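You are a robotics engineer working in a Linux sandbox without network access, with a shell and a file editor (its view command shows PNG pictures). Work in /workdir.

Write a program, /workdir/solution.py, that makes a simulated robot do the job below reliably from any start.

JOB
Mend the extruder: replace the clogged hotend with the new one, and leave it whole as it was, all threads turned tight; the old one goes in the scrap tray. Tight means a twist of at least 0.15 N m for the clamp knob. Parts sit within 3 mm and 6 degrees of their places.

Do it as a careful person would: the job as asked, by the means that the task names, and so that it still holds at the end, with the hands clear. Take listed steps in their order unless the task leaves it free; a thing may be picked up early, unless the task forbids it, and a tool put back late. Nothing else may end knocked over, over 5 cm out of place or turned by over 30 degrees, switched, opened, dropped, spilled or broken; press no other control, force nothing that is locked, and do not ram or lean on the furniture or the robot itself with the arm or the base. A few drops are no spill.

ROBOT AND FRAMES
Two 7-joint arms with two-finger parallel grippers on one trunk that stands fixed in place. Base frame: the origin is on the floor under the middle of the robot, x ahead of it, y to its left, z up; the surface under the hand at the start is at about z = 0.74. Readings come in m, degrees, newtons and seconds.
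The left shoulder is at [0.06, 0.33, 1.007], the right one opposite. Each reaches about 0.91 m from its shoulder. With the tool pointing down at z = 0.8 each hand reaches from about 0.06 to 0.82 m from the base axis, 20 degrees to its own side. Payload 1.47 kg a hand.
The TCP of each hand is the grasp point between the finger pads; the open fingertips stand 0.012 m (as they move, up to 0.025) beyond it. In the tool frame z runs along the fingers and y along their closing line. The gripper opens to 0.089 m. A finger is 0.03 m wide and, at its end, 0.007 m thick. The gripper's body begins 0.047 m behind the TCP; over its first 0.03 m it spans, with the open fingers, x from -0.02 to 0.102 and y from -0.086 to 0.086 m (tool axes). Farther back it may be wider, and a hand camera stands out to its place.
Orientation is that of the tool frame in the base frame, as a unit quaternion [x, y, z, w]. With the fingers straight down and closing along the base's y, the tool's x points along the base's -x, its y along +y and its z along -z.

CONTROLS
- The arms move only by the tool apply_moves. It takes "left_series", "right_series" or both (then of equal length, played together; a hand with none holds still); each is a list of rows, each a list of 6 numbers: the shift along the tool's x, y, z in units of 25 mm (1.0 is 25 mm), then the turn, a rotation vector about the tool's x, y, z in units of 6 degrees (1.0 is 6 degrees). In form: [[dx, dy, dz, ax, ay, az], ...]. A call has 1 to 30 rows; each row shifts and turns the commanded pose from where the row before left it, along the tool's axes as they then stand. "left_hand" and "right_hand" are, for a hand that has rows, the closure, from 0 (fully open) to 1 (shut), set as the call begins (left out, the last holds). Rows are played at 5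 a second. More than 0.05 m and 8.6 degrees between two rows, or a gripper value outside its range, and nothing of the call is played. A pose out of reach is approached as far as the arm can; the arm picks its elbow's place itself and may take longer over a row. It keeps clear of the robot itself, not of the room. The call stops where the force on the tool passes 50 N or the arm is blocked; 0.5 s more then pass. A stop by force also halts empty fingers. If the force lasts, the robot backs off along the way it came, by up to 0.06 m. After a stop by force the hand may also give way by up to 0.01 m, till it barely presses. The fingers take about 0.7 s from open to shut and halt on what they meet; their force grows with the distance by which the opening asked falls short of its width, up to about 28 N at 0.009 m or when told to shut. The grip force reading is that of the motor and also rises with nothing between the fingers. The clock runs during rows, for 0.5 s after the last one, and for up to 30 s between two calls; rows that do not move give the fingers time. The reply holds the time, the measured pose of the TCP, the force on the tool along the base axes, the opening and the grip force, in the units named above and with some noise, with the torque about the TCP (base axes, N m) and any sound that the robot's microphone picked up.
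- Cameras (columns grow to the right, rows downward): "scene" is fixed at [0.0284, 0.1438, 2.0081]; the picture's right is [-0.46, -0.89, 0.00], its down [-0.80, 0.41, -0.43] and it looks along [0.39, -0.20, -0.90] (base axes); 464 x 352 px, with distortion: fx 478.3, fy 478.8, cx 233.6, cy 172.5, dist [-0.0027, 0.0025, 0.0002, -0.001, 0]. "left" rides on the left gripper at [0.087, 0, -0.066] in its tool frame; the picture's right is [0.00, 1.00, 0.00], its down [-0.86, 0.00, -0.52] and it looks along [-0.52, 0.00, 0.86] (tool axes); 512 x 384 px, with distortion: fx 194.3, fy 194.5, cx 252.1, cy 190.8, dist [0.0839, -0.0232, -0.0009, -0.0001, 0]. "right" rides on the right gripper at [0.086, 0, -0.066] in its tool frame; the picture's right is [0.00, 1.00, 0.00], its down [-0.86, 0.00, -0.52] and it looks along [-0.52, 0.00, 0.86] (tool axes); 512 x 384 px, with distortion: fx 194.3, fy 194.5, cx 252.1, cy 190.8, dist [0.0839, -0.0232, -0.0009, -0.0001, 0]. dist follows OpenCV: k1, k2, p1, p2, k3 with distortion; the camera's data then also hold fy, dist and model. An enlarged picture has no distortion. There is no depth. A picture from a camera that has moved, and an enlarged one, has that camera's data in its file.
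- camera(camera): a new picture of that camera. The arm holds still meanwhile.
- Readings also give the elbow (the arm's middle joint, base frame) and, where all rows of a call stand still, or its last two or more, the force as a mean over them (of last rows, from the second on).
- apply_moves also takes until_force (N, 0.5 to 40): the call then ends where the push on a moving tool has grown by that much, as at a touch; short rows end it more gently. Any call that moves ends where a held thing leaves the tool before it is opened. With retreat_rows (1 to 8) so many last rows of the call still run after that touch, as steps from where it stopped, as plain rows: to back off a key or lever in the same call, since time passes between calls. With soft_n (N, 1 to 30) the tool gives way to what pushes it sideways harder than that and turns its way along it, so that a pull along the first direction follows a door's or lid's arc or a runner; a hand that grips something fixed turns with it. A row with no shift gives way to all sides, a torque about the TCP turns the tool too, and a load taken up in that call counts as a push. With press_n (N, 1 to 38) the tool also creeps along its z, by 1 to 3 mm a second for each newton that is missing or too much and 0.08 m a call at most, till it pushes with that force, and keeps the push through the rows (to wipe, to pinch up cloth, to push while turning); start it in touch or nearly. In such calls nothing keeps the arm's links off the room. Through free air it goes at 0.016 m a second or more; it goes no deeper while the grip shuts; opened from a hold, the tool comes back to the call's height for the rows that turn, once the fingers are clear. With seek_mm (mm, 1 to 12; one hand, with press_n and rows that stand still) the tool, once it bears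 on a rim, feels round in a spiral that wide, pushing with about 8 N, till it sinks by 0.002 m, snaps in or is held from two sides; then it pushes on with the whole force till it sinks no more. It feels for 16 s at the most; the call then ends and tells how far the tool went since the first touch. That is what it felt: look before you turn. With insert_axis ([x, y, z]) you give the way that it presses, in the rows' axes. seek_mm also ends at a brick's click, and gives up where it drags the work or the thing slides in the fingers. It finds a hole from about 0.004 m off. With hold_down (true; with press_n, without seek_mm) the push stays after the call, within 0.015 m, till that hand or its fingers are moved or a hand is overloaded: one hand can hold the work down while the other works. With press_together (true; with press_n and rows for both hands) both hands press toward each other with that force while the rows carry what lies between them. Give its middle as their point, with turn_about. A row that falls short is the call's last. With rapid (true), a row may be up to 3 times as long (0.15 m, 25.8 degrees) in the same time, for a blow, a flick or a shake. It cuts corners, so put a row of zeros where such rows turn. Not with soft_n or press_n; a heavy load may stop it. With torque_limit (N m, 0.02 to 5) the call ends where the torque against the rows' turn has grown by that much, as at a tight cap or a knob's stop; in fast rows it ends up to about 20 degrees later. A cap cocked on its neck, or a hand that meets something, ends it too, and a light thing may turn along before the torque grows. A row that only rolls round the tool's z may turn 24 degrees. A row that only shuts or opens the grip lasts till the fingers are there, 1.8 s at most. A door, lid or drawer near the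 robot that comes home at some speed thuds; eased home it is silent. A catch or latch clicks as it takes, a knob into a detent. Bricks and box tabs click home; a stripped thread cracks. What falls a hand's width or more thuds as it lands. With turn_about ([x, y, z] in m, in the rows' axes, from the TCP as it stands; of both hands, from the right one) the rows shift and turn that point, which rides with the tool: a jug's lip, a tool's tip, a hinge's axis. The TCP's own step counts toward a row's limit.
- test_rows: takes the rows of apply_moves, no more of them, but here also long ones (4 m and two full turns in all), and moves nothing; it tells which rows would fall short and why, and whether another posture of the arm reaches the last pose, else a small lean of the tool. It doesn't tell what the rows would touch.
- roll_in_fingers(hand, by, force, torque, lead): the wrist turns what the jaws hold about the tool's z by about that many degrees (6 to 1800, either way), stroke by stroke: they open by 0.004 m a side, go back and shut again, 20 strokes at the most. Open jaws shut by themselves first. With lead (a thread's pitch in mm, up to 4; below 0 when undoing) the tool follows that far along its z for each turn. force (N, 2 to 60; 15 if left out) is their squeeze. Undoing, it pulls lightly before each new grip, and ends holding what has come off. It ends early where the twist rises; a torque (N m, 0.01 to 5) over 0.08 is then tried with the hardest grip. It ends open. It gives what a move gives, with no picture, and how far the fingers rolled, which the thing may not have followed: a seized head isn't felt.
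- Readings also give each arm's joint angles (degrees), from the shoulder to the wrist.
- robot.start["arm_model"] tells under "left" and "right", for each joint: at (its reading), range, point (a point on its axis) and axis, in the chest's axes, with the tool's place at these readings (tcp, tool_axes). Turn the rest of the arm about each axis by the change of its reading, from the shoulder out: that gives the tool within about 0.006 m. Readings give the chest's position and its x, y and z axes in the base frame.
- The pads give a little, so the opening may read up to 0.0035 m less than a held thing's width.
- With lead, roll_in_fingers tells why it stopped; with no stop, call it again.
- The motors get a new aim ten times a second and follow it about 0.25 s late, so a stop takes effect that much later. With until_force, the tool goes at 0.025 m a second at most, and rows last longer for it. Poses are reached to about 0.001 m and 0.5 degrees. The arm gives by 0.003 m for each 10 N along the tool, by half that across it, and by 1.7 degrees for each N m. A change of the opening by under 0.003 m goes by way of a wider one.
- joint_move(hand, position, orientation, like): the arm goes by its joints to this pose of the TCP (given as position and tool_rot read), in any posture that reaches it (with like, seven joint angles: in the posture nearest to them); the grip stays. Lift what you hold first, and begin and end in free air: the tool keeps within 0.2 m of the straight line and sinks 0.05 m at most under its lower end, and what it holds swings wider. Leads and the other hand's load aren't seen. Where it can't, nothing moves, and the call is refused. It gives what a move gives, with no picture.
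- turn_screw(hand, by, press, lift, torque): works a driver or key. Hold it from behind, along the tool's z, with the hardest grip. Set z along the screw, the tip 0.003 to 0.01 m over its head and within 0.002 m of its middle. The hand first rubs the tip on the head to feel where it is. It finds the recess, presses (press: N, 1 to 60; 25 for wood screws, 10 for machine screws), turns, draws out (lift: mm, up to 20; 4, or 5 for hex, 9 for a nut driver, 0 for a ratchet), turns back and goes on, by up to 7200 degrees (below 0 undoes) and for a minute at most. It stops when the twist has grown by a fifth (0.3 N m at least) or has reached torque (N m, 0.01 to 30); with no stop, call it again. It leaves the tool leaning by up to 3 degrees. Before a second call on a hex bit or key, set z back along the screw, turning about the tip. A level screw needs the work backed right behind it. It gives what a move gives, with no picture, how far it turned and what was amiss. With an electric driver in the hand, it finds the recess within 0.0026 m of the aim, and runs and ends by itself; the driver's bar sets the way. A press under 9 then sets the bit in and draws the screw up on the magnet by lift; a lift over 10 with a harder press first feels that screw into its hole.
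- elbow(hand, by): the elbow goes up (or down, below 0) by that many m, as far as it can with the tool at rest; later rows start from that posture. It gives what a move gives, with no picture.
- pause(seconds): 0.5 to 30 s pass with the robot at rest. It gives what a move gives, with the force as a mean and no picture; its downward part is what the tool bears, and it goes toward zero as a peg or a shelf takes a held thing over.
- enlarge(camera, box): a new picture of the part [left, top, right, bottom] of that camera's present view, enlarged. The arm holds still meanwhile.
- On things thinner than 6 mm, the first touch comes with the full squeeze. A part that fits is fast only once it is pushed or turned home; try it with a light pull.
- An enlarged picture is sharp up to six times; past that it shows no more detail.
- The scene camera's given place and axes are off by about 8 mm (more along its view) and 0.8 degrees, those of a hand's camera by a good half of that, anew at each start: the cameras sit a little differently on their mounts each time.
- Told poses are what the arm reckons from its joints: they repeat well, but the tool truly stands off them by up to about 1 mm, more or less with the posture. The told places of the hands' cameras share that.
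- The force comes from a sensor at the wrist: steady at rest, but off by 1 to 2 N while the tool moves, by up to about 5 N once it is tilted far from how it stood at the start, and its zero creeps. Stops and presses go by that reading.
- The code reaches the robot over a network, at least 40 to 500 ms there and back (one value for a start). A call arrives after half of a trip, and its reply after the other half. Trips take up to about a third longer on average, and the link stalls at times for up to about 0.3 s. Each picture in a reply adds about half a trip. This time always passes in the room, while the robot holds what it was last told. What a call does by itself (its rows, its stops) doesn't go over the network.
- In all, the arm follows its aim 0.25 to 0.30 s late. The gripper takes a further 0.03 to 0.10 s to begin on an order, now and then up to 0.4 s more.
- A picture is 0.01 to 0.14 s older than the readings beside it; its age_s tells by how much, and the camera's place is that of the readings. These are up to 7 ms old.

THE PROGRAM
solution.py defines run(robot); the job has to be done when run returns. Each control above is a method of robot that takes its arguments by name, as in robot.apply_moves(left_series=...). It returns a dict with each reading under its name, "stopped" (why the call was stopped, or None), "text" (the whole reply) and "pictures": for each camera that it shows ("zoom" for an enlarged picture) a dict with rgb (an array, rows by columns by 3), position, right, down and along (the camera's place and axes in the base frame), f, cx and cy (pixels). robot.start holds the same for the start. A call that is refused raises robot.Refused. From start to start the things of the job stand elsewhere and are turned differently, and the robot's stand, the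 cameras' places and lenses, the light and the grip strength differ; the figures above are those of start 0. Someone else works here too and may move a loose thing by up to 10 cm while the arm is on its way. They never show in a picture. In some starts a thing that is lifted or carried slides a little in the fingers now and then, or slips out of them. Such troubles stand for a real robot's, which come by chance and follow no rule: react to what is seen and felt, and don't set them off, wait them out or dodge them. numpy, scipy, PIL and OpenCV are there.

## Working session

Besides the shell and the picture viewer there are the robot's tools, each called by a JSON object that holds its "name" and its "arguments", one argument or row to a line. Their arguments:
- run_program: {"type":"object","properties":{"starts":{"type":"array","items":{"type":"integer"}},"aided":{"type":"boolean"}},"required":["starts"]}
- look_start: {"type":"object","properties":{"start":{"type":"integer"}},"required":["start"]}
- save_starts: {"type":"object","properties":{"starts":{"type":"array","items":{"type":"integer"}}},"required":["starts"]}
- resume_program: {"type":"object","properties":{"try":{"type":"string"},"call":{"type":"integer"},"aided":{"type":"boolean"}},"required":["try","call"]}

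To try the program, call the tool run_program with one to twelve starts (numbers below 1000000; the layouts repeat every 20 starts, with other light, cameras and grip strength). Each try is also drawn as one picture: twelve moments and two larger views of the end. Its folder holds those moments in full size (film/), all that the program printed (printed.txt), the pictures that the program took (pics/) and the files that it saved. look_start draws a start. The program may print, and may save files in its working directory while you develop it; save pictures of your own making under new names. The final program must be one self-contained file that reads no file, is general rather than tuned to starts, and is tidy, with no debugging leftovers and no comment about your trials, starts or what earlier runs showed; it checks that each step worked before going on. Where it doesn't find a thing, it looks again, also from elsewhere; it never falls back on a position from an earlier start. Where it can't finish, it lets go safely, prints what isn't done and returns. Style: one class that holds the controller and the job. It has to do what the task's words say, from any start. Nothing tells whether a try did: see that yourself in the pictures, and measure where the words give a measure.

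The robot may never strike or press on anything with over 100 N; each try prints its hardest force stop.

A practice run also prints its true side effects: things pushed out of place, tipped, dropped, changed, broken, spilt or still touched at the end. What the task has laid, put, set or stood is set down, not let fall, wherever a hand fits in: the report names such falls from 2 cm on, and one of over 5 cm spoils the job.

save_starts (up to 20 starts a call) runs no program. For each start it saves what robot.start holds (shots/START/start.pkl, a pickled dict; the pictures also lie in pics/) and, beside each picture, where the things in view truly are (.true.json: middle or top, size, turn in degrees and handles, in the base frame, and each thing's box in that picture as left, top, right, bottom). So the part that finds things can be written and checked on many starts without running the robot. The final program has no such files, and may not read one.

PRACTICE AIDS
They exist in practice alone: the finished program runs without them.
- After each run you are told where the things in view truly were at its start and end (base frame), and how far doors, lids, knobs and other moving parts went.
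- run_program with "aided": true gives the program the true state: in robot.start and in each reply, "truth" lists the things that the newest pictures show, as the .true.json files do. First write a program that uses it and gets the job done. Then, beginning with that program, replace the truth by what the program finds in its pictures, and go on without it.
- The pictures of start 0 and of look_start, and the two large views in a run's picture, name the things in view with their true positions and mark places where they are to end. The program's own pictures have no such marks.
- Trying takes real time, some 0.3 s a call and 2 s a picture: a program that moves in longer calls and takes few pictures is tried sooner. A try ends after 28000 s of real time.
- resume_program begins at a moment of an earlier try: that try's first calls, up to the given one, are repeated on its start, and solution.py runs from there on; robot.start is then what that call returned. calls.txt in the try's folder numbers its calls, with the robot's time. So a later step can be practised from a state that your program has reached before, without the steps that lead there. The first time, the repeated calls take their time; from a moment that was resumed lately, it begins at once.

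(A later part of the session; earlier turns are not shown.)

{"name": "resume_program", "arguments": {
  "try": "019_start14",
  "call": 116,
  "aided": true
}}

```text
start 14: the program ran to its end; ended at 311 s after 9 calls; force stops 0; side effects: none; picture: runs/020_start14/film.png
truly, at the start (base frame, m): extruder body middle [0.575, -0.043, 0.761], turned -85.0 degrees; new hotend middle [0.554, 0.045, 0.751], turned -99.0 degrees; hotend clamp middle [0.562, -0.045, 0.765], turned -85.0 degrees; fan shroud middle [0.541, -0.046, 0.766], turned -85.0 degrees; clamp knob middle [0.56, -0.016, 0.787], turned -85.0 degrees; clamp knob middle [0.564, -0.073, 0.787], turned -85.0 degrees; clogged hotend middle [0.535, -0.047, 0.759], turned -85.0 degrees; scrap top [0.471, 0.152, 0.744], turned -99.0 degrees; scrap tray middle [0.471, 0.152, 0.754], turned -99.0 degrees; plug-in relay middle [0.516, 0.325, 0.764], turned -90.0 degrees; terminal plug middle [0.564, 0.344, 0.759], turned -90.0 degrees; blade fuse middle [0.516, 0.37, 0.759], turned -90.0 degrees; parts stand middle [0.54, 0.37, 0.748], turned -90.0 degrees; blade fuse middle [0.516, 0.415, 0.759], turned -90.0 degrees; terminal plug middle [0.564, 0.396, 0.759], turned -90.0 degrees; thumb nut middle [0.661, 0.34, 0.751], turned 90.0 degrees
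truly, at the end (base frame, m): extruder body middle [0.575, -0.044, 0.761], turned -80.0 degrees; new hotend middle [0.554, 0.045, 0.751], turned -99.0 degrees; hotend clamp middle [0.559, -0.077, 0.763], turned -113.0 degrees; fan shroud middle [0.418, -0.079, 0.758], turned -66.0 degrees; clamp knob middle [0.48, 0.011, 0.751], turned 54.0 degrees; clamp knob middle [0.594, -0.171, 0.751], turned -91.0 degrees; clogged hotend middle [0.536, -0.051, 0.759], turned -80.0 degrees; scrap top [0.471, 0.152, 0.744], turned -99.0 degrees; leaflet middle [0.808, 0.017, 0.873], turned -98.0 degrees; blade fuse middle [0.516, 0.415, 0.759], turned -90.0 degrees; blade fuse middle [0.516, 0.37, 0.759], turned -90.0 degrees; plug-in relay middle [0.516, 0.325, 0.764], turned -90.0 degrees; terminal plug middle [0.564, 0.396, 0.759], turned -90.0 degrees; parts stand middle [0.54, 0.37, 0.748], turned -90.0 degrees; terminal plug middle [0.564, 0.344, 0.759], turned -90.0 degrees; scrap tray middle [0.471, 0.152, 0.754], turned -99.0 degrees
a [ 0.571 -0.09   0.815] 0.0878 [0.4, 0.0, -0.4] [('extruder', [0.575, -0.04, 0.761], 0, 0.783), ('hotend c', [0.564, -0.054, 0.782], 26, 0.805)]
b0 [ 0.577 -0.12   0.816] 0.0679 [-0.1, 0.1, 0.1] [('extruder', [0.575, -0.044, 0.761], 0, 0.783), ('hotend c', [0.565, -0.059, 0.788], 5, 0.797)]
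b1 [ 0.583 -0.155  0.809] 0.0679 [0.3, -0.2, 0.2] [('extruder', [0.575, -0.044, 0.761], 0, 0.783), ('hotend c', [0.559, -0.077, 0.763], 31, 0.785)]
b2 [ 0.589 -0.19   0.796] 0.0679 [0.1, -0.3, -0.2] [('extruder', [0.575, -0.044, 0.761], 0, 0.783), ('hotend c', [0.559, -0.077, 0.763], 31, 0.785)]
b3 [ 0.594 -0.225  0.786] 0.0679 [-0.2, -0.6, -0.2] [('extruder', [0.575, -0.044, 0.761], 0, 0.783), ('hotend c', [0.559, -0.077, 0.763], 31, 0.785)]
```

```bash
cd /workdir; ls; ls dev keep keep/dev017; wc -l dev/p*.py; cat dev/build.sh; ls runs | tail -20
```

```text
__pycache__
dev
keep
pics
runs
shots
solution.py
start0
truth20.txt
dev:
base.py
build.sh
c.pkl
calib.py
debug.py
drops.py
e1.py
e2.py
e3.py
e4.py
ed.py
exp.py
kcal.py
kin.py
log.sh
model.py
mont.py
moves.py
off.py
p1_model.py
p2_vision.py
p3_motion.py
p4_job.py
proto.py
reg.py
slides.py
stats.py
t1.py
t10.py
t11.py
t12.py
t13.py
t14.py
t15.py
t16.py
t17.py
t2.py
t3.py
t4.py
t5.py
t6.py
t7.py
t8.py
t9.py
tmp.png
top.py
tr.py
x1.py
x4.py
x5.py
x6.py
x7.py

keep:
dev013
dev017
v010.py
v015dev.py
v016final.py

keep/dev017:
p1_model.py
p2_vision.py
p3_motion.py
p4_job.py
  256 dev/p1_model.py
  376 dev/p2_vision.py
  246 dev/p3_motion.py
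  472 dev/p4_job.py
   98 dev/proto.py
 1448 total
#!/bin/bash
# build.sh [final | dev [extra files]]
cd /workdir/dev
if [ "$1" = final ]; then cat p1_model.py p2_vision.py p3_motion.py p4_job.py > ../solution.py
else shift; cat p1_model.py p2_vision.py p3_motion.py p4_job.py debug.py "$@" > ../solution.py; fi
python3 -m py_compile ../solution.py && wc -l ../solution.py
017_start72
017_start73
017_start74
018_start0
018_start10
018_start14
018_start15
018_start17
018_start19
018_start3
018_start6
019_start0
019_start12
019_start14
019_start17
019_start19
019_start3
019_start6
019_start8
020_start14
```

```bash
cd /workdir/dev; cat p1.py
```

```text
cat: p1.py: No such file or directory
```

```bash
cd /workdir/dev; cat p2.py
```

```text
cat: p2.py: No such file or directory
```

```bash
cd /workdir/dev; cat p3.py
```

```text
cat: p3.py: No such file or directory
```

```bash
cd /workdir/dev; cat p4.py
```

```text
cat: p4.py: No such file or directory
```

```bash
cd /workdir/dev; cat p1_model.py
```

```text
"""Swap the extruder's clogged hotend for the new one.

The knobs, the fan shroud and the clamp come off and are set aside, the old hotend goes in the scrap tray,
and everything goes back together round the new one. Things are found by fitting simple solid models to
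the hand cameras' pictures. Poses are 4 x 4 matrices in metres; the models are drawn in millimetres.
"""
from types import SimpleNamespace as Record

import cv2
import numpy as np
from numpy.linalg import inv, norm
from scipy import ndimage
from scipy.optimize import least_squares
from scipy.spatial.transform import Rotation

MM = 0.001
DEG = np.pi / 180
TABLE = 0.74
SHOULDER = {"left": np.array([0.06, 0.33]), "right": np.array([0.06, -0.33])}
REACH = 0.70                # from the shoulder, with the fingers pointing down
WRIST = 0.23                # behind the TCP; leaning the hand out lengthens the reach by way of this
ROLL = (15, 303)            # the hand's yaw against the arm's bearing that the last joint allows
SWING = 0.0004              # how far the right elbow swings out for each degree of that roll
HOVER = TABLE + 0.098       # a height of the TCP at which the fingers pass over everything on the mat
SLIDE = 16 * MM             # left free under a carried part, which may slide down in the fingers
PITCH = (-25, 50)           # how far the hand may tip near the table: camera side down, camera side up
LEAN = 0.45                 # the leaflet behind the work stands back by this much of the height
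ROW = np.array([25 * MM] * 3 + [6 * DEG] * 3)
UNITS = np.array([MM] * 3 + [DEG] * 3)
ASKEW = np.array([10, 10, 10, 10, 10, 15])      # mm and degrees that a fallen part may lie off a guess
GIVE = 0.55 * MM            # of the arm and the pads along the tool, for each newton
WIDEST = 0.0888             # the fingers' full opening
FIRM = 12 * MM              # the fingers squeeze hardest when asked to shut this much more than they can
THREAD = 5.2 * MM           # how far a knob rises on its stud before it is free
TIGHT = 0.15                # N m that a knob has to bear
BEAR = 14                   # N on a knob: enough to keep the extruder from turning along, yet the fingers hold
FIN = 3.2                   # mm from one of the hotend's fins to the next
CELL, MAP_CORNER, MAP_SIZE = 0.005, np.array([0.1, -0.9]), (190, 300)

# Each material's usual tone (red against blue, green against both, lightness) and its spread.
MATERIALS = {
    "mat": ((-0.33, 0.00, 2.78), (0.06, 0.035, 0.22)),
    "teal": ((-0.49, 0.25, 2.65), (0.14, 0.075, 0.28)),
    "orange": ((0.80, 0.03, 2.72), (0.20, 0.08, 0.32)),
    "yellow": ((0.88, 0.36, 2.97), (0.24, 0.11, 0.25)),
    "red": ((0.68, -0.38, 2.72), (0.24, 0.10, 0.30)),
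    "black": ((-0.07, 0.00, 2.30), (0.09, 0.05, 0.28)),
    "steel": ((-0.05, -0.01, 3.10), (0.09, 0.04, 0.32)),
    "grey": ((-0.02, -0.01, 2.80), (0.13, 0.05, 0.50)),
    "tarnish": ((0.13, -0.02, 2.85), (0.10, 0.06, 0.28)),
    "shade": ((-0.05, 0.00, 2.55), (0.14, 0.06, 0.38)),
    "burnt": ((0.30, -0.03, 2.25), (0.28, 0.08, 0.30)),
    "hole": ((0.90, 0.10, 2.25), (0.40, 0.30, 0.30)),
    "hand": ((-0.05, 0.00, 2.20), (0.10, 0.05, 0.30)),
}
MATERIAL = {name: i for i, name in enumerate(MATERIALS)}
TONES, SPREADS = np.array(list(MATERIALS.values()), np.float32).transpose(1, 0, 2)
TO_TONE = np.array([[0.707, 0, -0.707], [-0.408, 0.816, -0.408], [0.2, 0.2, 0.2]], np.float32)
MAT_RGB = np.array([70, 92, 120])
CELLS = np.indices(MAP_SIZE).reshape(2, -1).T * CELL + MAP_CORNER
GRIPPER = MM * np.array([(x, y * side, -47) for x, y in ((105, 30), (30, 86), (-25, 86)) for side in (-1, 1)])


def pose(place=(0, 0, 0), turn=(0, 0, 0)):
    """A pose from a place and a rotation vector or matrix."""
    T = np.eye(4)
    T[:3, :3] = turn if np.ndim(turn) == 2 else Rotation.from_rotvec(turn).as_matrix()
    T[:3, 3] = place
    return T


def offset(T):
    """The six numbers of a pose: its place and its rotation vector."""
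    return np.r_[T[:3, 3], Rotation.from_matrix(T[:3, :3]).as_rotvec()]


def apply(T, points):
    return np.asarray(points) @ T[:3, :3].T + T[:3, 3]


def raised(T, by):
    return pose((0, 0, by)) @ T


def turned(T, point, turn):
    """The pose T, turned about a point."""
    return pose(point, turn) @ pose(-point) @ T


def between(a, b):
    """The least turn that takes one direction to another."""
    return Rotation.align_vectors([b], [a])[0].as_matrix()


def above(a, b, distance, degrees):
    """Whether one pose stands straight above another, within these limits."""
    return norm((a - b)[:2, 3]) < distance and norm(offset(inv(a) @ b)[3:]) < degrees * DEG


def spin(degrees):
    return pose(turn=(0, 0, degrees * DEG))


def downward(place, yaw):
    """The tool with its fingers straight down; at yaw 0 its camera is on the robot's side."""
    return pose(place) @ spin(yaw) @ np.diag([-1.0, 1, -1, 1])


def heading(T):
    """The tool's yaw in degrees."""
    return np.degrees(np.arctan2(-T[1, 0], -T[0, 0]))


def pitch(up):
    """How far the tool is tipped with its camera side up, from the upward direction in its frame."""
    return np.degrees(np.arctan2(up[0], -up[2]))


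def tip(degrees):
    return pose(turn=(0, degrees * DEG, 0))


def bearing(hand, place):
    x, y = place[:2] - SHOULDER[hand]
    return np.degrees(np.arctan2(y, x))


def roll(hand, T):
    return (heading(T) - bearing(hand, T[:3, 3])) % 360


def inward(elbow, T):
    """How far the right elbow stands inward of the upright plane through the shoulder and the tool."""
    return apply(spin(-bearing("right", T[:3, 3])), np.subtract(elbow, (*SHOULDER["right"], 0)))[1]


def wrapped(degrees):
    return (degrees + 180) % 360 - 180


def fingertip(gap):
    """How far the fingertips stand beyond the TCP at this opening."""
    return np.sqrt(0.055 ** 2 - (gap / 2 - 0.009) ** 2) - 0.0296


def box(x, y, z, material, ends=None, cut=0):
    """An upright box, with its four upright edges cut off by `cut`."""
    (a, b), (c, d) = sorted(x), sorted(y)
    outline = [(a + cut, c), (b - cut, c), (b, c + cut), (b, d - cut), (b - cut, d), (a + cut, d), (a, d - cut),
               (a, c + cut)]
    return np.array(outline if cut else outline[::2], float), z, material, ends or material, False


def disc(x, y, radius, z, material):
    """An upright cylinder."""
    angle = np.arange(20) * np.pi / 10
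    return np.c_[np.cos(angle), np.sin(angle)] * radius * 1.008 + (x, y), z, material, material, True


def model(solids, frame=np.eye(4)):
    """Convex solids as the planes of their faces and points along their edges."""
    planes, materials, first, samples = [], [], [], []
    for outline, (low, high), side, ends, smooth in solids:
        k, n = len(planes), len(outline)
        first.append(k)
        materials += [MATERIAL[side]] * n + [MATERIAL[ends]] * 2
        for i, (p, q) in enumerate(zip(outline, np.roll(outline, -1, axis=0))):
            out = np.array([q[1] - p[1], p[0] - q[0]]) / norm(q - p)
            planes.append((*out, 0, out @ p))
            edges = [((*p, high), (*q, high), n + 1, False)]
            if high - low > 1:
                edges += [((*p, low), (*q, low), n, False), ((*p, low), (*p, high), (i - 1) % n, smooth)]
            for a, b, other, outline_only in edges:
                along = np.subtract(b, a)
                count = max(1, round(norm(along) / 1.5))
                samples += [(*(a + along * (j + 0.5) / count), *along / norm(along), k + i, k + other, outline_only)
                            for j in range(count)]
        planes += [(0, 0, -1, -low), (0, 0, 1, high)]
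    planes, samples = np.array(planes, float), np.array(samples)
    normals, points = planes[:, :3] @ frame[:3, :3].T, apply(frame, samples[:, :3] * MM)
    middle = (points.min(0) + points.max(0)) / 2
    return Record(normals=normals, depths=planes[:, 3] * MM + normals @ frame[:3, 3], materials=np.array(materials),
                  first=first, solid=np.searchsorted(first, np.arange(len(planes)), "right") - 1,
                  points=points, tangents=samples[:, 3:6] @ frame[:3, :3].T,
                  faces=samples[:, 6:8].astype(int), outline_only=samples[:, 8] > 0, middle=middle,
                  radius=norm(points - middle, axis=1).max() + MM, rough=None)


def hotend(metal, sock):
    """The hotend, and with it a rough model without fins, which a fit cannot get one fin wrong."""
    frame = pose((0, 0, 19 * MM), np.array([[0, 0, 1], [1, 0, 0], [0, 1, 0]]))
    solids = [disc(0, 0, 8, (3, 6.5), metal), disc(0, 0, 6, (-3, 3), metal), disc(0, 0, 8, (-7, -3), metal),
              disc(0, 0, 4.8, (-36, -7), "shade"), disc(0, 0, 1.9, (-42, -36), "steel"),
              disc(0, 0, 8, (-55, -41.5), sock)]
    fins = [box((-11, 11), (-11, 11), (-9.85 - FIN * i, -8.3 - FIN * i), metal, "shade") for i in range(9)]
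    rough = [(outline, z, *[sock if side == sock else "grey"] * 2, smooth) for outline, z, side, _, smooth in solids]
    shape = model(solids + fins, frame)
    shape.rough = model(rough + [box((-11, 11), (-11, 11), (-35.45, -8.3), "grey")], frame)
    return shape


def fingers(gap):
    """The fingers in the tool's frame, drawn generously: all that they may hide."""
    inner, tip = gap / 2 / MM, fingertip(gap) / MM
    return model([solid for s in (-1, 1) for solid in (
        box((-16.5, 16.5), (s * (inner - 0.8), s * (inner + 8.5)), (tip - 60, tip + 1.5), "hand"),
        box((-16.5, 16.5), (s * inner, s * (inner + 15)), (tip - 60, tip - 16), "hand"),
        box((-22, 22), (s * (inner - 2), s * 90), (-70, tip - 42), "hand"))])


def part(shape, colour, patch, grip=None, width=0, opening=0, seat=0, turns=360, topples=()):
    """`colour` marks the part out, in a patch of about so many mm2. It is gripped along its y, `width` wide,
    with the fingertips at `grip` (x, z). It looks the same when turned by `turns` degrees, and after a fall
    it may lie tipped about its y by one of the angles in `topples`."""
    hold = grip and downward((grip[0] * MM, 0, grip[1] * MM + fingertip(width * MM)), 180)
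    mark = shape.points[(shape.materials[shape.faces] == MATERIAL[colour]).any(1)].mean(0)
    return Record(shape=shape, colour=MATERIAL[colour], patch=patch * MM ** 2, mark=mark, hold=hold, width=width * MM,
                  opening=min(opening * MM, WIDEST), seat=pose((0, seat * MM, 0)), turns=turns, topples=topples)


# All of the extruder's parts are drawn where they sit in it: the origin is on the table midway between
# the studs, and x points to the motor.
BODY = model([box((-39, 63.7), (-39.9, 39.9), (0.3, 8), "teal"), box((8, 20), (-8, 8), (8, 29), "teal"),
              box((20, 62), (-21, 21), (8.4, 14), "steel", cut=3.5),
              box((20.1, 61.9), (-20.9, 20.9), (14, 28.5), "black", cut=4.5),
              box((20, 62), (-21, 21), (28.5, 35), "steel", cut=3.5),
              *(box((-6, 6), (9 * s, 39.9 * s), (8, 19), "teal") for s in (-1, 1)),
              *(disc(0, 29 * s, 2.5, (19, 42.2), "steel") for s in (-1, 1))])
CLAMP = model([box((-6, 6), (-9.3, 9.3), (27.6, 31), "orange"),
               *(box((-6, 6), (9.3 * s, 39.9 * s), (19.1, 31), "orange") for s in (-1, 1)),
               *(disc(0, 29 * s, 3.15, (z, z + 0.02), "hole") for s in (-1, 1) for z in (19.08, 31))])
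SHROUD = model([box((-6.75, 6.75), (-39.9, 39.9), (31.2, 36), "black"), box((-50.1, -6), (-23, 23), (31, 34), "black"),
                box((-48.4, -8.6), (-20, 20), (34, 44), "black"), disc(-28.5, 0, 8.55, (44, 44.1), "steel"),
                *(box((-50.1, -7), (19.8 * s, 23 * s), (8, 31), "black") for s in (-1, 1)),
                *(disc(x, y, 2.2, (44, 44.7), "steel") for x in (-12.5, -44.5) for y in (-16, 16))])
KNOB = model([disc(0, 0, 6.4, (36, 46.8), "yellow"), disc(0, 0, 11.75, (46.8, 56.4), "yellow"),
              disc(0, 0, 10.85, (56.4, 57.8), "yellow"),
              *(disc(0, 0, 2.85, (z, z + 0.02), "hole") for z in (35.98, 57.8))])
TRAY = model([box((-65, 65), (-55, 55), (0, 4), "red", cut=4),
              *(box((62 * s, 65 * s), (-51, 51), (4, 28), "red") for s in (-1, 1)),
              *(box((-61, 61), (52 * s, 55 * s), (4, 28), "red") for s in (-1, 1))])
PARTS = {
    "body": part(BODY, "teal", 3000, (-33, 23), 46, 62),
    "tray": part(TRAY, "red", 16000, turns=180),
    "old hotend": part(hotend("tarnish", "burnt"), "tarnish", 700, (-25.5, 14.8), 22, 36),
    "new hotend": part(hotend("steel", "red"), "red", 250, (-25.5, 14.8), 22, 36),
    "clamp": part(CLAMP, "orange", 1100, (0, 21), 80, 89, turns=180, topples=(90, 180)),
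    "shroud": part(SHROUD, "black", 3000, (-28.5, 23), 46, 62, topples=(55, -90, 180)),
    "left knob": part(KNOB, "yellow", 550, (0, 47.5), 23, 35, seat=29, turns=0, topples=(64, 90, 180)),
    "right knob": part(KNOB, "yellow", 550, (0, 47.5), 23, 35, seat=-29, turns=0, topples=(64, 90, 180)),
}
KNOBS = ("left knob", "right knob")
STEPS = ([(name, "aside") for name in (*KNOBS, "shroud", "clamp")] + [("old hotend", "tray")]
         + [(name, "seat") for name in ("new hotend", "clamp", "shroud", *KNOBS)])
GOALS = {"aside": "taken off", "tray": "put in the scrap tray", "seat": "fitted"}
```

```bash
cd /workdir/dev; cat p2_vision.py
```

```text
class Mender:
    """The controller and the job."""

    def __init__(self, robot):
        self.robot = robot
        self.reply = robot.start
        self.aim = {hand: self.tool(hand) for hand in SHOULDER}
        self.checks = dict.fromkeys(SHOULDER, 3)    # of the aim against the readings, since the last stop
        self.home = dict(self.aim)
        self.arm = robot.start["arm_model"]["right"]
        self.busy = set(SHOULDER)
        self.gain, self.mount, self.error = {}, {}, {}
        self.calibrated = set()
        self.places = {}            # name: (what carries it: None, "body" or a hand; its pose in that frame)
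        self.mat = np.zeros(MAP_SIZE, bool)
        self.worker = "right"
        self.tight = set()
        self.astray = set()         # parts that fell or were not where they were left, and may lie in any way
        self.misses = 0             # tries at seating the held part since it was gripped
        self.random = np.random.default_rng(0)

    def call(self, control, **arguments):
        """Use one of the robot's controls, and keep the newest readings."""
        self.reply = {**self.reply, **getattr(self.robot, control)(**arguments)}
        return self.reply

    # ---------------------------------------------------------------- where things are

    def tool(self, hand):
        return pose(self.reply[hand + "_position"], Rotation.from_quat(self.reply[hand + "_tool_rot"]).as_matrix())

    def frame(self, carrier):
        return np.eye(4) if carrier is None else self.tool(carrier) if carrier in SHOULDER else self.where(carrier)

    def where(self, name):
        carrier, T = self.places[name]
        return self.frame(carrier) @ T

    def note(self, name, T, carrier=None):
        self.places[name] = carrier, inv(self.frame(carrier)) @ T

    def middle(self, name):
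        return apply(self.where(name), PARTS[name].shape.middle)

    def outline(self, name):
        return apply(self.where(name), PARTS[name].shape.points)

    def with_parts(self, name):
        """The thing and what is fitted to it, as models with their poses in its frame."""
        return [(PARTS[name].shape, np.eye(4))] + [
            (PARTS[other].shape, T) for other, (carrier, T) in self.places.items() if carrier == name]

    def surroundings(self, name, view):
        """All else that the view may show."""
        return view.fingers + [(PARTS[other].shape, self.where(other)) for other, (carrier, _) in self.places.items()
                               if name not in (other, carrier)]

    def in_tray(self, points):
        return "tray" in self.places and (abs(apply(inv(self.where("tray")), points)[:, :2]) < (0.064, 0.054)).all()

    def resting(self, name, T):
        """The pose T, moved up or down so that the thing stands on the mat or on the tray's floor."""
        points = apply(T, PARTS[name].shape.points)
        ground = TABLE + 4 * MM * (name not in ("tray", "body") and self.in_tray(points.mean(0)[None]))
        return raised(T, ground - points[:, 2].min())

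    # ---------------------------------------------------------------- pictures

    def view_from(self, hand, picture):
        """A picture made ready for fitting: no distortion, no colour cast, the camera's error taken out."""
        rgb, f, centre = picture["rgb"], picture["f"], np.array([picture["cx"], picture["cy"]])
        if picture.get("dist") is not None:
            lens, plain = (np.array([[f, 0, centre[0]], [0, fy, centre[1]], [0, 0, 1]]) for fy in (picture["fy"], f))
            rgb = cv2.undistort(rgb, lens, np.array(picture["dist"]), None, plain)
        axes = np.c_[picture["right"], picture["down"], picture["along"]]
        told = pose(picture["position"], Rotation.from_matrix(axes).as_matrix())
        if hand not in self.gain:
            pixels = rgb.reshape(-1, 3).astype(float)
            red, green, blue = pixels.T
            bluish = (blue > 1.25 * red) & (blue > 1.08 * green) & (blue > 40) & (blue < 200)
            self.gain[hand] = MAT_RGB / np.median(pixels[bluish], axis=0) if bluish.any() else np.ones(3)
            self.mount[hand] = Record(T=inv(self.tool(hand)) @ told, f=f, centre=centre, size=rgb.shape[1::-1])
            self.error[hand] = np.eye(4)
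        tone = np.log((rgb * self.gain[hand]).astype(np.float32) + 12) @ TO_TONE.T
        return Record(hand=hand, told=told, T=told @ self.error[hand], f=f, centre=centre, tone=tone, blurred={},
                      size=rgb.shape[1::-1], fingers=[(fingers(self.reply[hand + "_finger_gap"]), self.tool(hand))])

    def look(self, hand, point, span):
        """An enlarged view that shows `span` to each side of the point."""
        mount = self.mount[hand]
        x, y, z = apply(inv(self.tool(hand) @ mount.T @ self.error[hand]), point)
        size = np.array(mount.size)
        half = size / 2 * np.clip(span * mount.f / max(z, 0.02) / (size[1] / 2), 1 / 6, 1)
        at = np.clip(np.array([x, y]) / max(z, 0.02) * mount.f + mount.centre, half, size - half)
        self.call("enlarge", camera=hand, box=[int(round(edge)) for edge in (*(at - half), *(at + half))])
        self.check_aim(hand)
        return self.view_from(hand, self.reply["pictures"]["zoom"])

    def look_round(self, hand):
        """The camera's whole view; it also adds to the map of the mat."""
        return self.chart(self.view_from(hand, self.call("camera", camera=hand)["pictures"][hand]))

    def chart(self, view):
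        pixels, depth = self.project(view, np.c_[CELLS, np.full(len(CELLS), TABLE)])
        shown = np.flatnonzero(self.inside(view, pixels) & (depth > 0.05) & (depth < 0.7))
        u, v = np.round(pixels[shown]).astype(int).T
        self.mat.flat[shown[self.likeness(self.blur(view, 1.0)[v, u], MATERIAL["mat"]) > 0.55]] = True
        return view

    @staticmethod
    def project(view, points):
        P = apply(inv(view.T), points)
        return P[..., :2] / np.maximum(P[..., 2:], 1e-3) * view.f + view.centre, P[..., 2]

    @staticmethod
    def inside(view, pixels):
        return ((pixels > 4) & (pixels < np.subtract(view.size, 5))).all(-1)

    @staticmethod
    def rays(view, pixels):
        return np.c_[(pixels - view.centre) / view.f, np.ones(len(pixels))] @ view.T[:3, :3].T

    @staticmethod
    def blur(view, by):
        by = round(by * 4) / 4
        if by not in view.blurred:
            view.blurred[by] = cv2.GaussianBlur(view.tone, (0, 0), by)
        return view.blurred[by]

    @staticmethod
    def likeness(tone, material):
        """From 0 to 1: how well a tone suits the material."""
        return 1 / (1 + ((((tone - TONES[material]) / SPREADS[material]) ** 2).sum(-1) / 6) ** 2)

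    def cast(self, view, things, pixels):
        """What these pixels would show: the depth, the material, and which of the things it is (-1: none)."""
        rays = self.rays(view, pixels)
        depth, material, which = np.full(len(rays), np.inf), np.zeros(len(rays), int), np.full(len(rays), -1)
        units = rays / norm(rays, axis=1)[:, None]
        for i, (shape, T) in enumerate(things):
            middle = apply(T, shape.middle) - view.T[:3, 3]
            near = np.flatnonzero(middle @ middle - (units @ middle) ** 2 < shape.radius ** 2)
            if not len(near):
                continue
            slope = rays[near] @ T[:3, :3] @ shape.normals.T + 1e-12
            reach = (shape.depths - shape.normals @ apply(inv(T), view.T[:3, 3])) / slope
            entries = np.where(slope < 0, reach, -np.inf)
            enter = np.maximum.reduceat(entries, shape.first, axis=1)
            leave = np.minimum.reduceat(np.where(slope > 0, reach, np.inf), shape.first, axis=1)
            hits = np.where((enter < leave) & (enter > 0), enter, np.inf)
            front = hits.min(1) < depth[near]
            face = np.where(shape.solid == hits[front].argmin(1)[:, None], entries[front], -np.inf).argmax(1)
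            depth[near[front]], material[near[front]], which[near[front]] = hits[front].min(1), shape.materials[face], i
        return depth, material, which

    def drawn(self, view, things, others=(), count=30):
        """A grid of points on the things where the camera sees them, their materials, and the grid's step."""
        corners = self.project(view, np.vstack([apply(T, shape.points[::5]) for shape, T in things]))[0]
        low, high = corners.min(0), corners.max(0)
        step = np.sqrt(np.prod(high - low + 1)) / count
        pixels = np.mgrid[low[0]:high[0]:step, low[1]:high[1]:step].reshape(2, -1).T
        depth, material, which = self.cast(view, [*things, *others], pixels)
        own = (which >= 0) & (which < len(things))
        return view.T[:3, 3] + self.rays(view, pixels[own]) * depth[own, None], material[own], step

    def edges(self, view, things, others, reach):
        """Points on the things' visible edges, each with how far the picture's edge lies from it."""
        P, along = [], []
        for shape, T in things:
            facing = (shape.normals @ apply(inv(T), view.T[:3, 3]) > shape.depths)[shape.faces]
            used = np.where(shape.outline_only, facing[:, 0] != facing[:, 1], facing.any(1))
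            P.append(apply(T, shape.points[used]))
            along.append(shape.tangents[used] @ T[:3, :3].T)
        P, along = np.vstack(P), np.vstack(along)
        pixels, depth = self.project(view, P)
        across = (self.project(view, P + along * 1e-4)[0] - pixels)[:, ::-1] * (1, -1)
        across /= norm(across, axis=1)[:, None] + 1e-12
        aside = across * (0.03 * MM * view.f / np.maximum(depth, 0.02))[:, None]
        nearest, material, which = (a.reshape(2, -1) for a in self.cast(
            view, [*things, *others], np.vstack([pixels + aside, pixels - aside])))
        shown = (self.inside(view, pixels) & (depth > 0.02) & (nearest.min(0) > depth - 1.5 * MM)
                 & ((which >= 0) & (which < len(things))).any(0) & (material[0] != material[1])
                 & (material != MATERIAL["hand"]).all(0))
        if shown.sum() < 15:
            return None
        P, pixels, depth, across = P[shown], pixels[shown], depth[shown], across[shown]
        step = TONES[material[0, shown]] - TONES[material[1, shown]]
        size = norm(step, axis=1)
        span = max(2.5, reach * view.f / np.median(depth))
        blur = max(0.75, span / 8)
        ticks = np.arange(-12, 13) * span / 10
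        at = (pixels[:, None] + ticks[:, None] * across[:, None]).astype(np.float32)
        profile = cv2.remap(self.blur(view, blur), at, None, cv2.INTER_LINEAR, borderMode=cv2.BORDER_REPLICATE)
        profile = np.einsum("ntc,nc->nt", profile, step / size[:, None])
        rise = (profile[:, 2:] - profile[:, :-2]) / (span / 5) * 2.5 * np.hypot(blur, 1)
        peak = (rise[:, 1:-1] >= rise[:, 2:]) & (rise[:, 1:-1] >= rise[:, :-2])
        merit = peak * np.tanh(1.5 * rise[:, 1:-1] / size[:, None]) * np.exp(-0.85 * (ticks[2:-2] / span) ** 2)
        best = merit.argmax(1)
        before, top, after = (rise[np.arange(len(best)), best + k] for k in range(3))
        shift = np.clip((before - after) / np.minimum(2 * (before - 2 * top + after), -1e-9), -0.5, 0.5)
        strength = (merit.max(1) > 0) * np.clip((top - 0.04) / 0.15, 0, 1) * np.clip(3 * top / size, 0, 1)
        normal = np.c_[across, -(across * (pixels - view.centre)).sum(1) / view.f] @ view.T[:3, :3].T
        return Record(points=P, normal=normal, strength=strength, pixel=np.median(depth) / view.f,
                      miss=(ticks[2:-2][best] + shift * span / 10) * depth / view.f)

    def fit(self, name, view, guess, spread, axes=np.eye(3), reach=4 * MM):
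        """The pose near `guess` at which the thing's edges lie on the picture's, and how well they do (0 to 1).

        `spread` is how far it may be off, along and about `axes`, in mm and degrees.
        """
        shape, fitted, others = PARTS[name].shape, self.with_parts(name)[1:], self.surroundings(name, view)
        about = pose(apply(guess, shape.middle), axes)
        stiffness = 1 / (spread * UNITS) ** 2

        def settle(change, spans):
            for span in spans:
                T = about @ pose(change[:3], change[3:]) @ inv(about) @ guess
                own, rest = [(span > MM and shape.rough or shape, T)], [(s, T @ at) for s, at in fitted] + others
                edges = self.edges(view, own, rest, span)
                if edges is None:
                    return Record(T=guess, change=change, match=0, edge=0, cover=0)
                normal = edges.normal @ axes
                J = np.c_[normal, np.cross(apply(inv(about), edges.points) - change[:3], normal)]
                scale = max(span / 3, 0.6 * edges.pixel)
                weight = edges.strength / (1 + (edges.miss / scale) ** 2) / (2 * scale) ** 2
                known = J.T @ (J * weight[:, None])
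                change = change + np.linalg.solve(known + np.diag(stiffness),
                                                  J.T @ (weight * edges.miss) - stiffness * change)
            edge = np.mean((abs(edges.miss) < max(0.5 * MM, edges.pixel)) & (edges.strength > 0.3))
            points, material, _ = self.drawn(view, own, rest)
            pixels = self.project(view, points)[0]
            shown = self.inside(view, pixels)
            u, v = np.round(pixels[shown]).astype(int).T
            counts = np.bincount(material[shown])
            alike = np.bincount(material[shown], self.likeness(view.tone[v, u], material[shown]))
            cover = min((alike / np.maximum(counts, 1))[counts > max(20, shown.sum() / 12)], default=0)
            match = np.clip(cover + 0.2, edge - 0.2, edge)      # glare may wash the colours out
            return Record(T=T, change=change, match=match, edge=edge, cover=cover, about=about, known=known)

        fits = [settle(np.zeros(6), [*np.geomspace(reach, 1.2 * MM, 8), MM, MM, MM, MM])]
        if shape.rough and fits[0].match > 0.3:
            fin = np.r_[axes.T @ fits[0].T[:3, 0] * FIN * MM, 0, 0, 0]
            fits += [settle(fits[0].change + side * fin, [MM] * 5) for side in (-1, 1)]
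        return max(fits, key=lambda fit: fit.edge + fit.cover)

    def align(self, name, view, evidence, guess, spread, axes=np.eye(3), rounds=6):
        """Shift and turn the thing till its colours cover their like in the picture. Gives a score and the pose."""
        things = [(shape.rough or shape, guess @ T) for shape, T in self.with_parts(name)]
        points, material, step = self.drawn(view, things, count=24)
        marked = material == PARTS[name].colour
        weight = (step * self.project(view, points)[1]) ** 2 * (1 + marked * len(marked) / max(marked.sum(), 1))
        about = pose(apply(guess, PARTS[name].shape.middle), axes)
        points, mean, wide = apply(inv(about), points), np.zeros(6), spread * UNITS
        for _ in range(rounds):
            tried = mean + wide * self.random.standard_normal((100, 6))
            turned = points @ Rotation.from_rotvec(-tried[:, 3:]).as_matrix()
            pixels, depth = self.project(view, apply(about, turned + tried[:, None, :3]))
            shown = self.inside(view, pixels) & (depth > 0.02)
            u, v = np.round(pixels * shown[..., None]).astype(int).transpose(2, 0, 1)
            score = (shown * evidence[material, v, u] / np.maximum(depth, 0.02) ** 2) @ weight
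            score -= 0.01 * abs(score) * ((tried / spread / UNITS) ** 2).sum(1)
            best = tried[np.argsort(-score)[:12]]
            mean, wide = best.mean(0), 0.75 * best.std(0) + 0.25 * wide
        return score.max(), about @ pose(mean[:3], mean[3:]) @ inv(about) @ guess

    def on_table(self, hand):
        """How a thing that rests on the table may be off its guessed pose, as this camera sees it."""
        height, tilt = (0.4, 0.15) if hand in self.calibrated else (6, 0.7)
        return np.array([10, 10, height, tilt, tilt, 15])

    def evidence(self, name, view):
        """For each material and pixel: how much better it suits the picture than what is known to be there."""
        grid = np.mgrid[1:view.size[0]:3, 1:view.size[1]:3].T
        behind = self.cast(view, self.surroundings(name, view), grid.reshape(-1, 2))[1].reshape(grid.shape[:2])
        behind = cv2.resize(behind.astype(np.uint8), view.size, interpolation=cv2.INTER_NEAREST)
        explained = self.likeness(view.tone, behind) + 0.15
        hidden = cv2.dilate(np.uint8(behind == MATERIAL["hand"]), np.ones((5, 5))) > 0
        return np.array([np.where(hidden, 0, self.likeness(view.tone, m) - explained) for m in range(len(MATERIALS))])

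    def patches(self, name, view, evidence):
        """Places by the mat where the thing's colour shows, in a patch of about its size."""
        info = PARTS[name]
        mask = evidence[info.colour] > 0.3
        join = max(1, round(0.1 * info.shape.radius * view.f / (view.T[2, 3] - TABLE + 0.05)))
        labels = ndimage.label(cv2.dilate(np.uint8(mask), np.ones((2 * join + 1,) * 2)))[0]
        mat, found = self.likeness(self.blur(view, 1.0), MATERIAL["mat"]) > 0.55, []
        for label in np.flatnonzero(np.bincount(labels[mask], minlength=1) > 5):
            pixels = np.argwhere((labels == label) & mask)[:, ::-1]
            spot = self.on_level(view, pixels.mean(0), TABLE + 0.015)
            pixel = self.project(view, spot)[1] / view.f
            share = len(pixels) * pixel ** 2 / info.patch
            if pixel > 0 and 0.1 < share < 4 and 0.15 < spot[0] < 0.95 and abs(spot[1]) < 0.75:
                low, high = (np.maximum(bound, 0).astype(int) for bound in (
                    pixels.min(0) - 0.015 / pixel, pixels.max(0) + 0.015 / pixel))
                ground = max(mat[low[1]:high[1], low[0]:high[0]].mean(), 0.3 * self.in_tray(spot[None]))
                found += [(abs(np.log(share)) - 2 * ground, spot)] if ground > 0.08 else []
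        return [spot for _, spot in sorted(found, key=lambda patch: patch[0])[:4]]

    def fit_loose(self, name, view, guess, askew):
        """A fit of a thing that nothing holds, with its `place`: upright on the table, unless it may lie askew."""
        fit = self.fit(name, view, guess, ASKEW if askew else self.on_table(view.hand))
        fit.place, fit.askew = fit.T if askew else self.level(name, fit.T), askew
        fit.merit = fit.match + fit.cover / 4
        if askew:
            own = [(PARTS[name].shape, fit.T)]
            points = self.drawn(view, own, self.surroundings(name, view))[0]
            share = self.inside(view, self.project(view, points)[0]).sum() / max(len(self.drawn(view, own)[0]), 1)
            sunk = (self.resting(name, fit.T) - fit.T)[2, 3]
            fit.match *= share > 0.4
            fit.merit -= 0.08 + 30 * max(sunk - 2 * MM, 0) + max(0.6 - share, 0)
        return fit

    def search(self, name, view):
        """Look for the thing all over the view. Gives the best fit, or None."""
        info, evidence = PARTS[name], self.evidence(name, view)
        spots = self.patches(name, view, evidence)
        spots += [apply(self.where(name), info.mark)] if name in self.places else []
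        upright = self.rests(name, spots, 0)
        fits = self.matches(name, view, evidence, upright, False)
        if name in self.astray:
            propped = [raised(T, by) for T in upright for by in (4 * MM, 16 * MM)]
            propped += [self.where(name), self.where("body") @ info.seat]
            for guesses in [propped] + [self.rests(name, spots, angle) for angle in info.topples]:
                fits += self.matches(name, view, evidence, guesses, True)
        return max(fits, key=lambda fit: fit.merit, default=None)

    def matches(self, name, view, evidence, guesses, askew):
        """The good fits that come of the most promising guesses."""
        far = np.r_[[PARTS[name].shape.radius / 3 / MM] * 2, (ASKEW if askew else self.on_table(view.hand))[2:]]
        guesses = sorted((self.align(name, view, evidence, T, far, rounds=4) for T in guesses), key=lambda g: -g[0])
        fits = []
        for score, T in guesses[:3]:
            if score > max(0, 0.5 * guesses[0][0]):
                for share in (2, 4):
                    T = self.align(name, view, evidence, T, far / share)[1]
                fits.append(self.fit_loose(name, view, T, askew))
        return [fit for fit in fits if fit.match > 0.6 and fit.cover > 0.3]

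    def on_level(self, view, pixel, height):
        ray = self.rays(view, pixel[None])[0]
        return view.T[:3, 3] + ray * (height - view.T[2, 3]) / min(ray[2], -1e-3)

    def rests(self, name, spots, angle):
        """The ways in which the thing may lie on these spots, tipped over by the angle."""
        info = PARTS[name]
        last = heading(self.where(name)) + 180 if name in self.places else 0
        half = 180 if angle % 180 else info.turns // 2
        turns = [spin(last + yaw) @ tip(angle) for yaw in range(-half, half or 1, 30)]
        return [self.resting(name, pose(spot - apply(T, info.mark)) @ T) for spot in spots for T in turns]

    def level(self, name, T, up=None):
        """The pose T, turned upright (or till `up` points up) and stood on the table."""
        tilt = between(T[:3, 2] if up is None else up, (0, 0, 1))
        return self.resting(name, turned(T, apply(T, PARTS[name].shape.middle), tilt))

    def solve_camera(self, hand, name, sightings):
        """Set the camera's error on its mount so that several views of a thing agree. Gives what is left over."""
        start, middle = self.where(name), PARTS[name].shape.middle
        roots = [np.linalg.cholesky(fit.known + 1e-6 * np.eye(6)).T for _, fit in sightings]

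        def misfit(x):
            error, thing = pose(x[:3], x[3:6]), start @ pose((*x[6:8], 0), (0, 0, x[8]))
            rows = [x[:3] / (5 * MM), x[3:6] / (0.5 * DEG)]
            for (view, fit), root in zip(sightings, roots):
                seen = view.T @ inv(view.told @ error) @ thing
                rows.append(root @ offset(inv(fit.about) @ seen @ inv(fit.T) @ fit.about) / 2)
            return np.concatenate(rows)

        x = least_squares(misfit, np.zeros(9), x_scale=MM, loss="soft_l1").x
        self.error[hand] = pose(x[:3], x[3:6])
        self.note(name, start @ pose((*x[6:8], 0), (0, 0, x[8])))
        pairs = [(apply(inv(view.T) @ fit.T, middle), apply(inv(view.told @ self.error[hand]), self.middle(name)))
                 for view, fit in sightings]
        return max(norm(np.cross(seen / norm(seen), solved)) for seen, solved in pairs)
```

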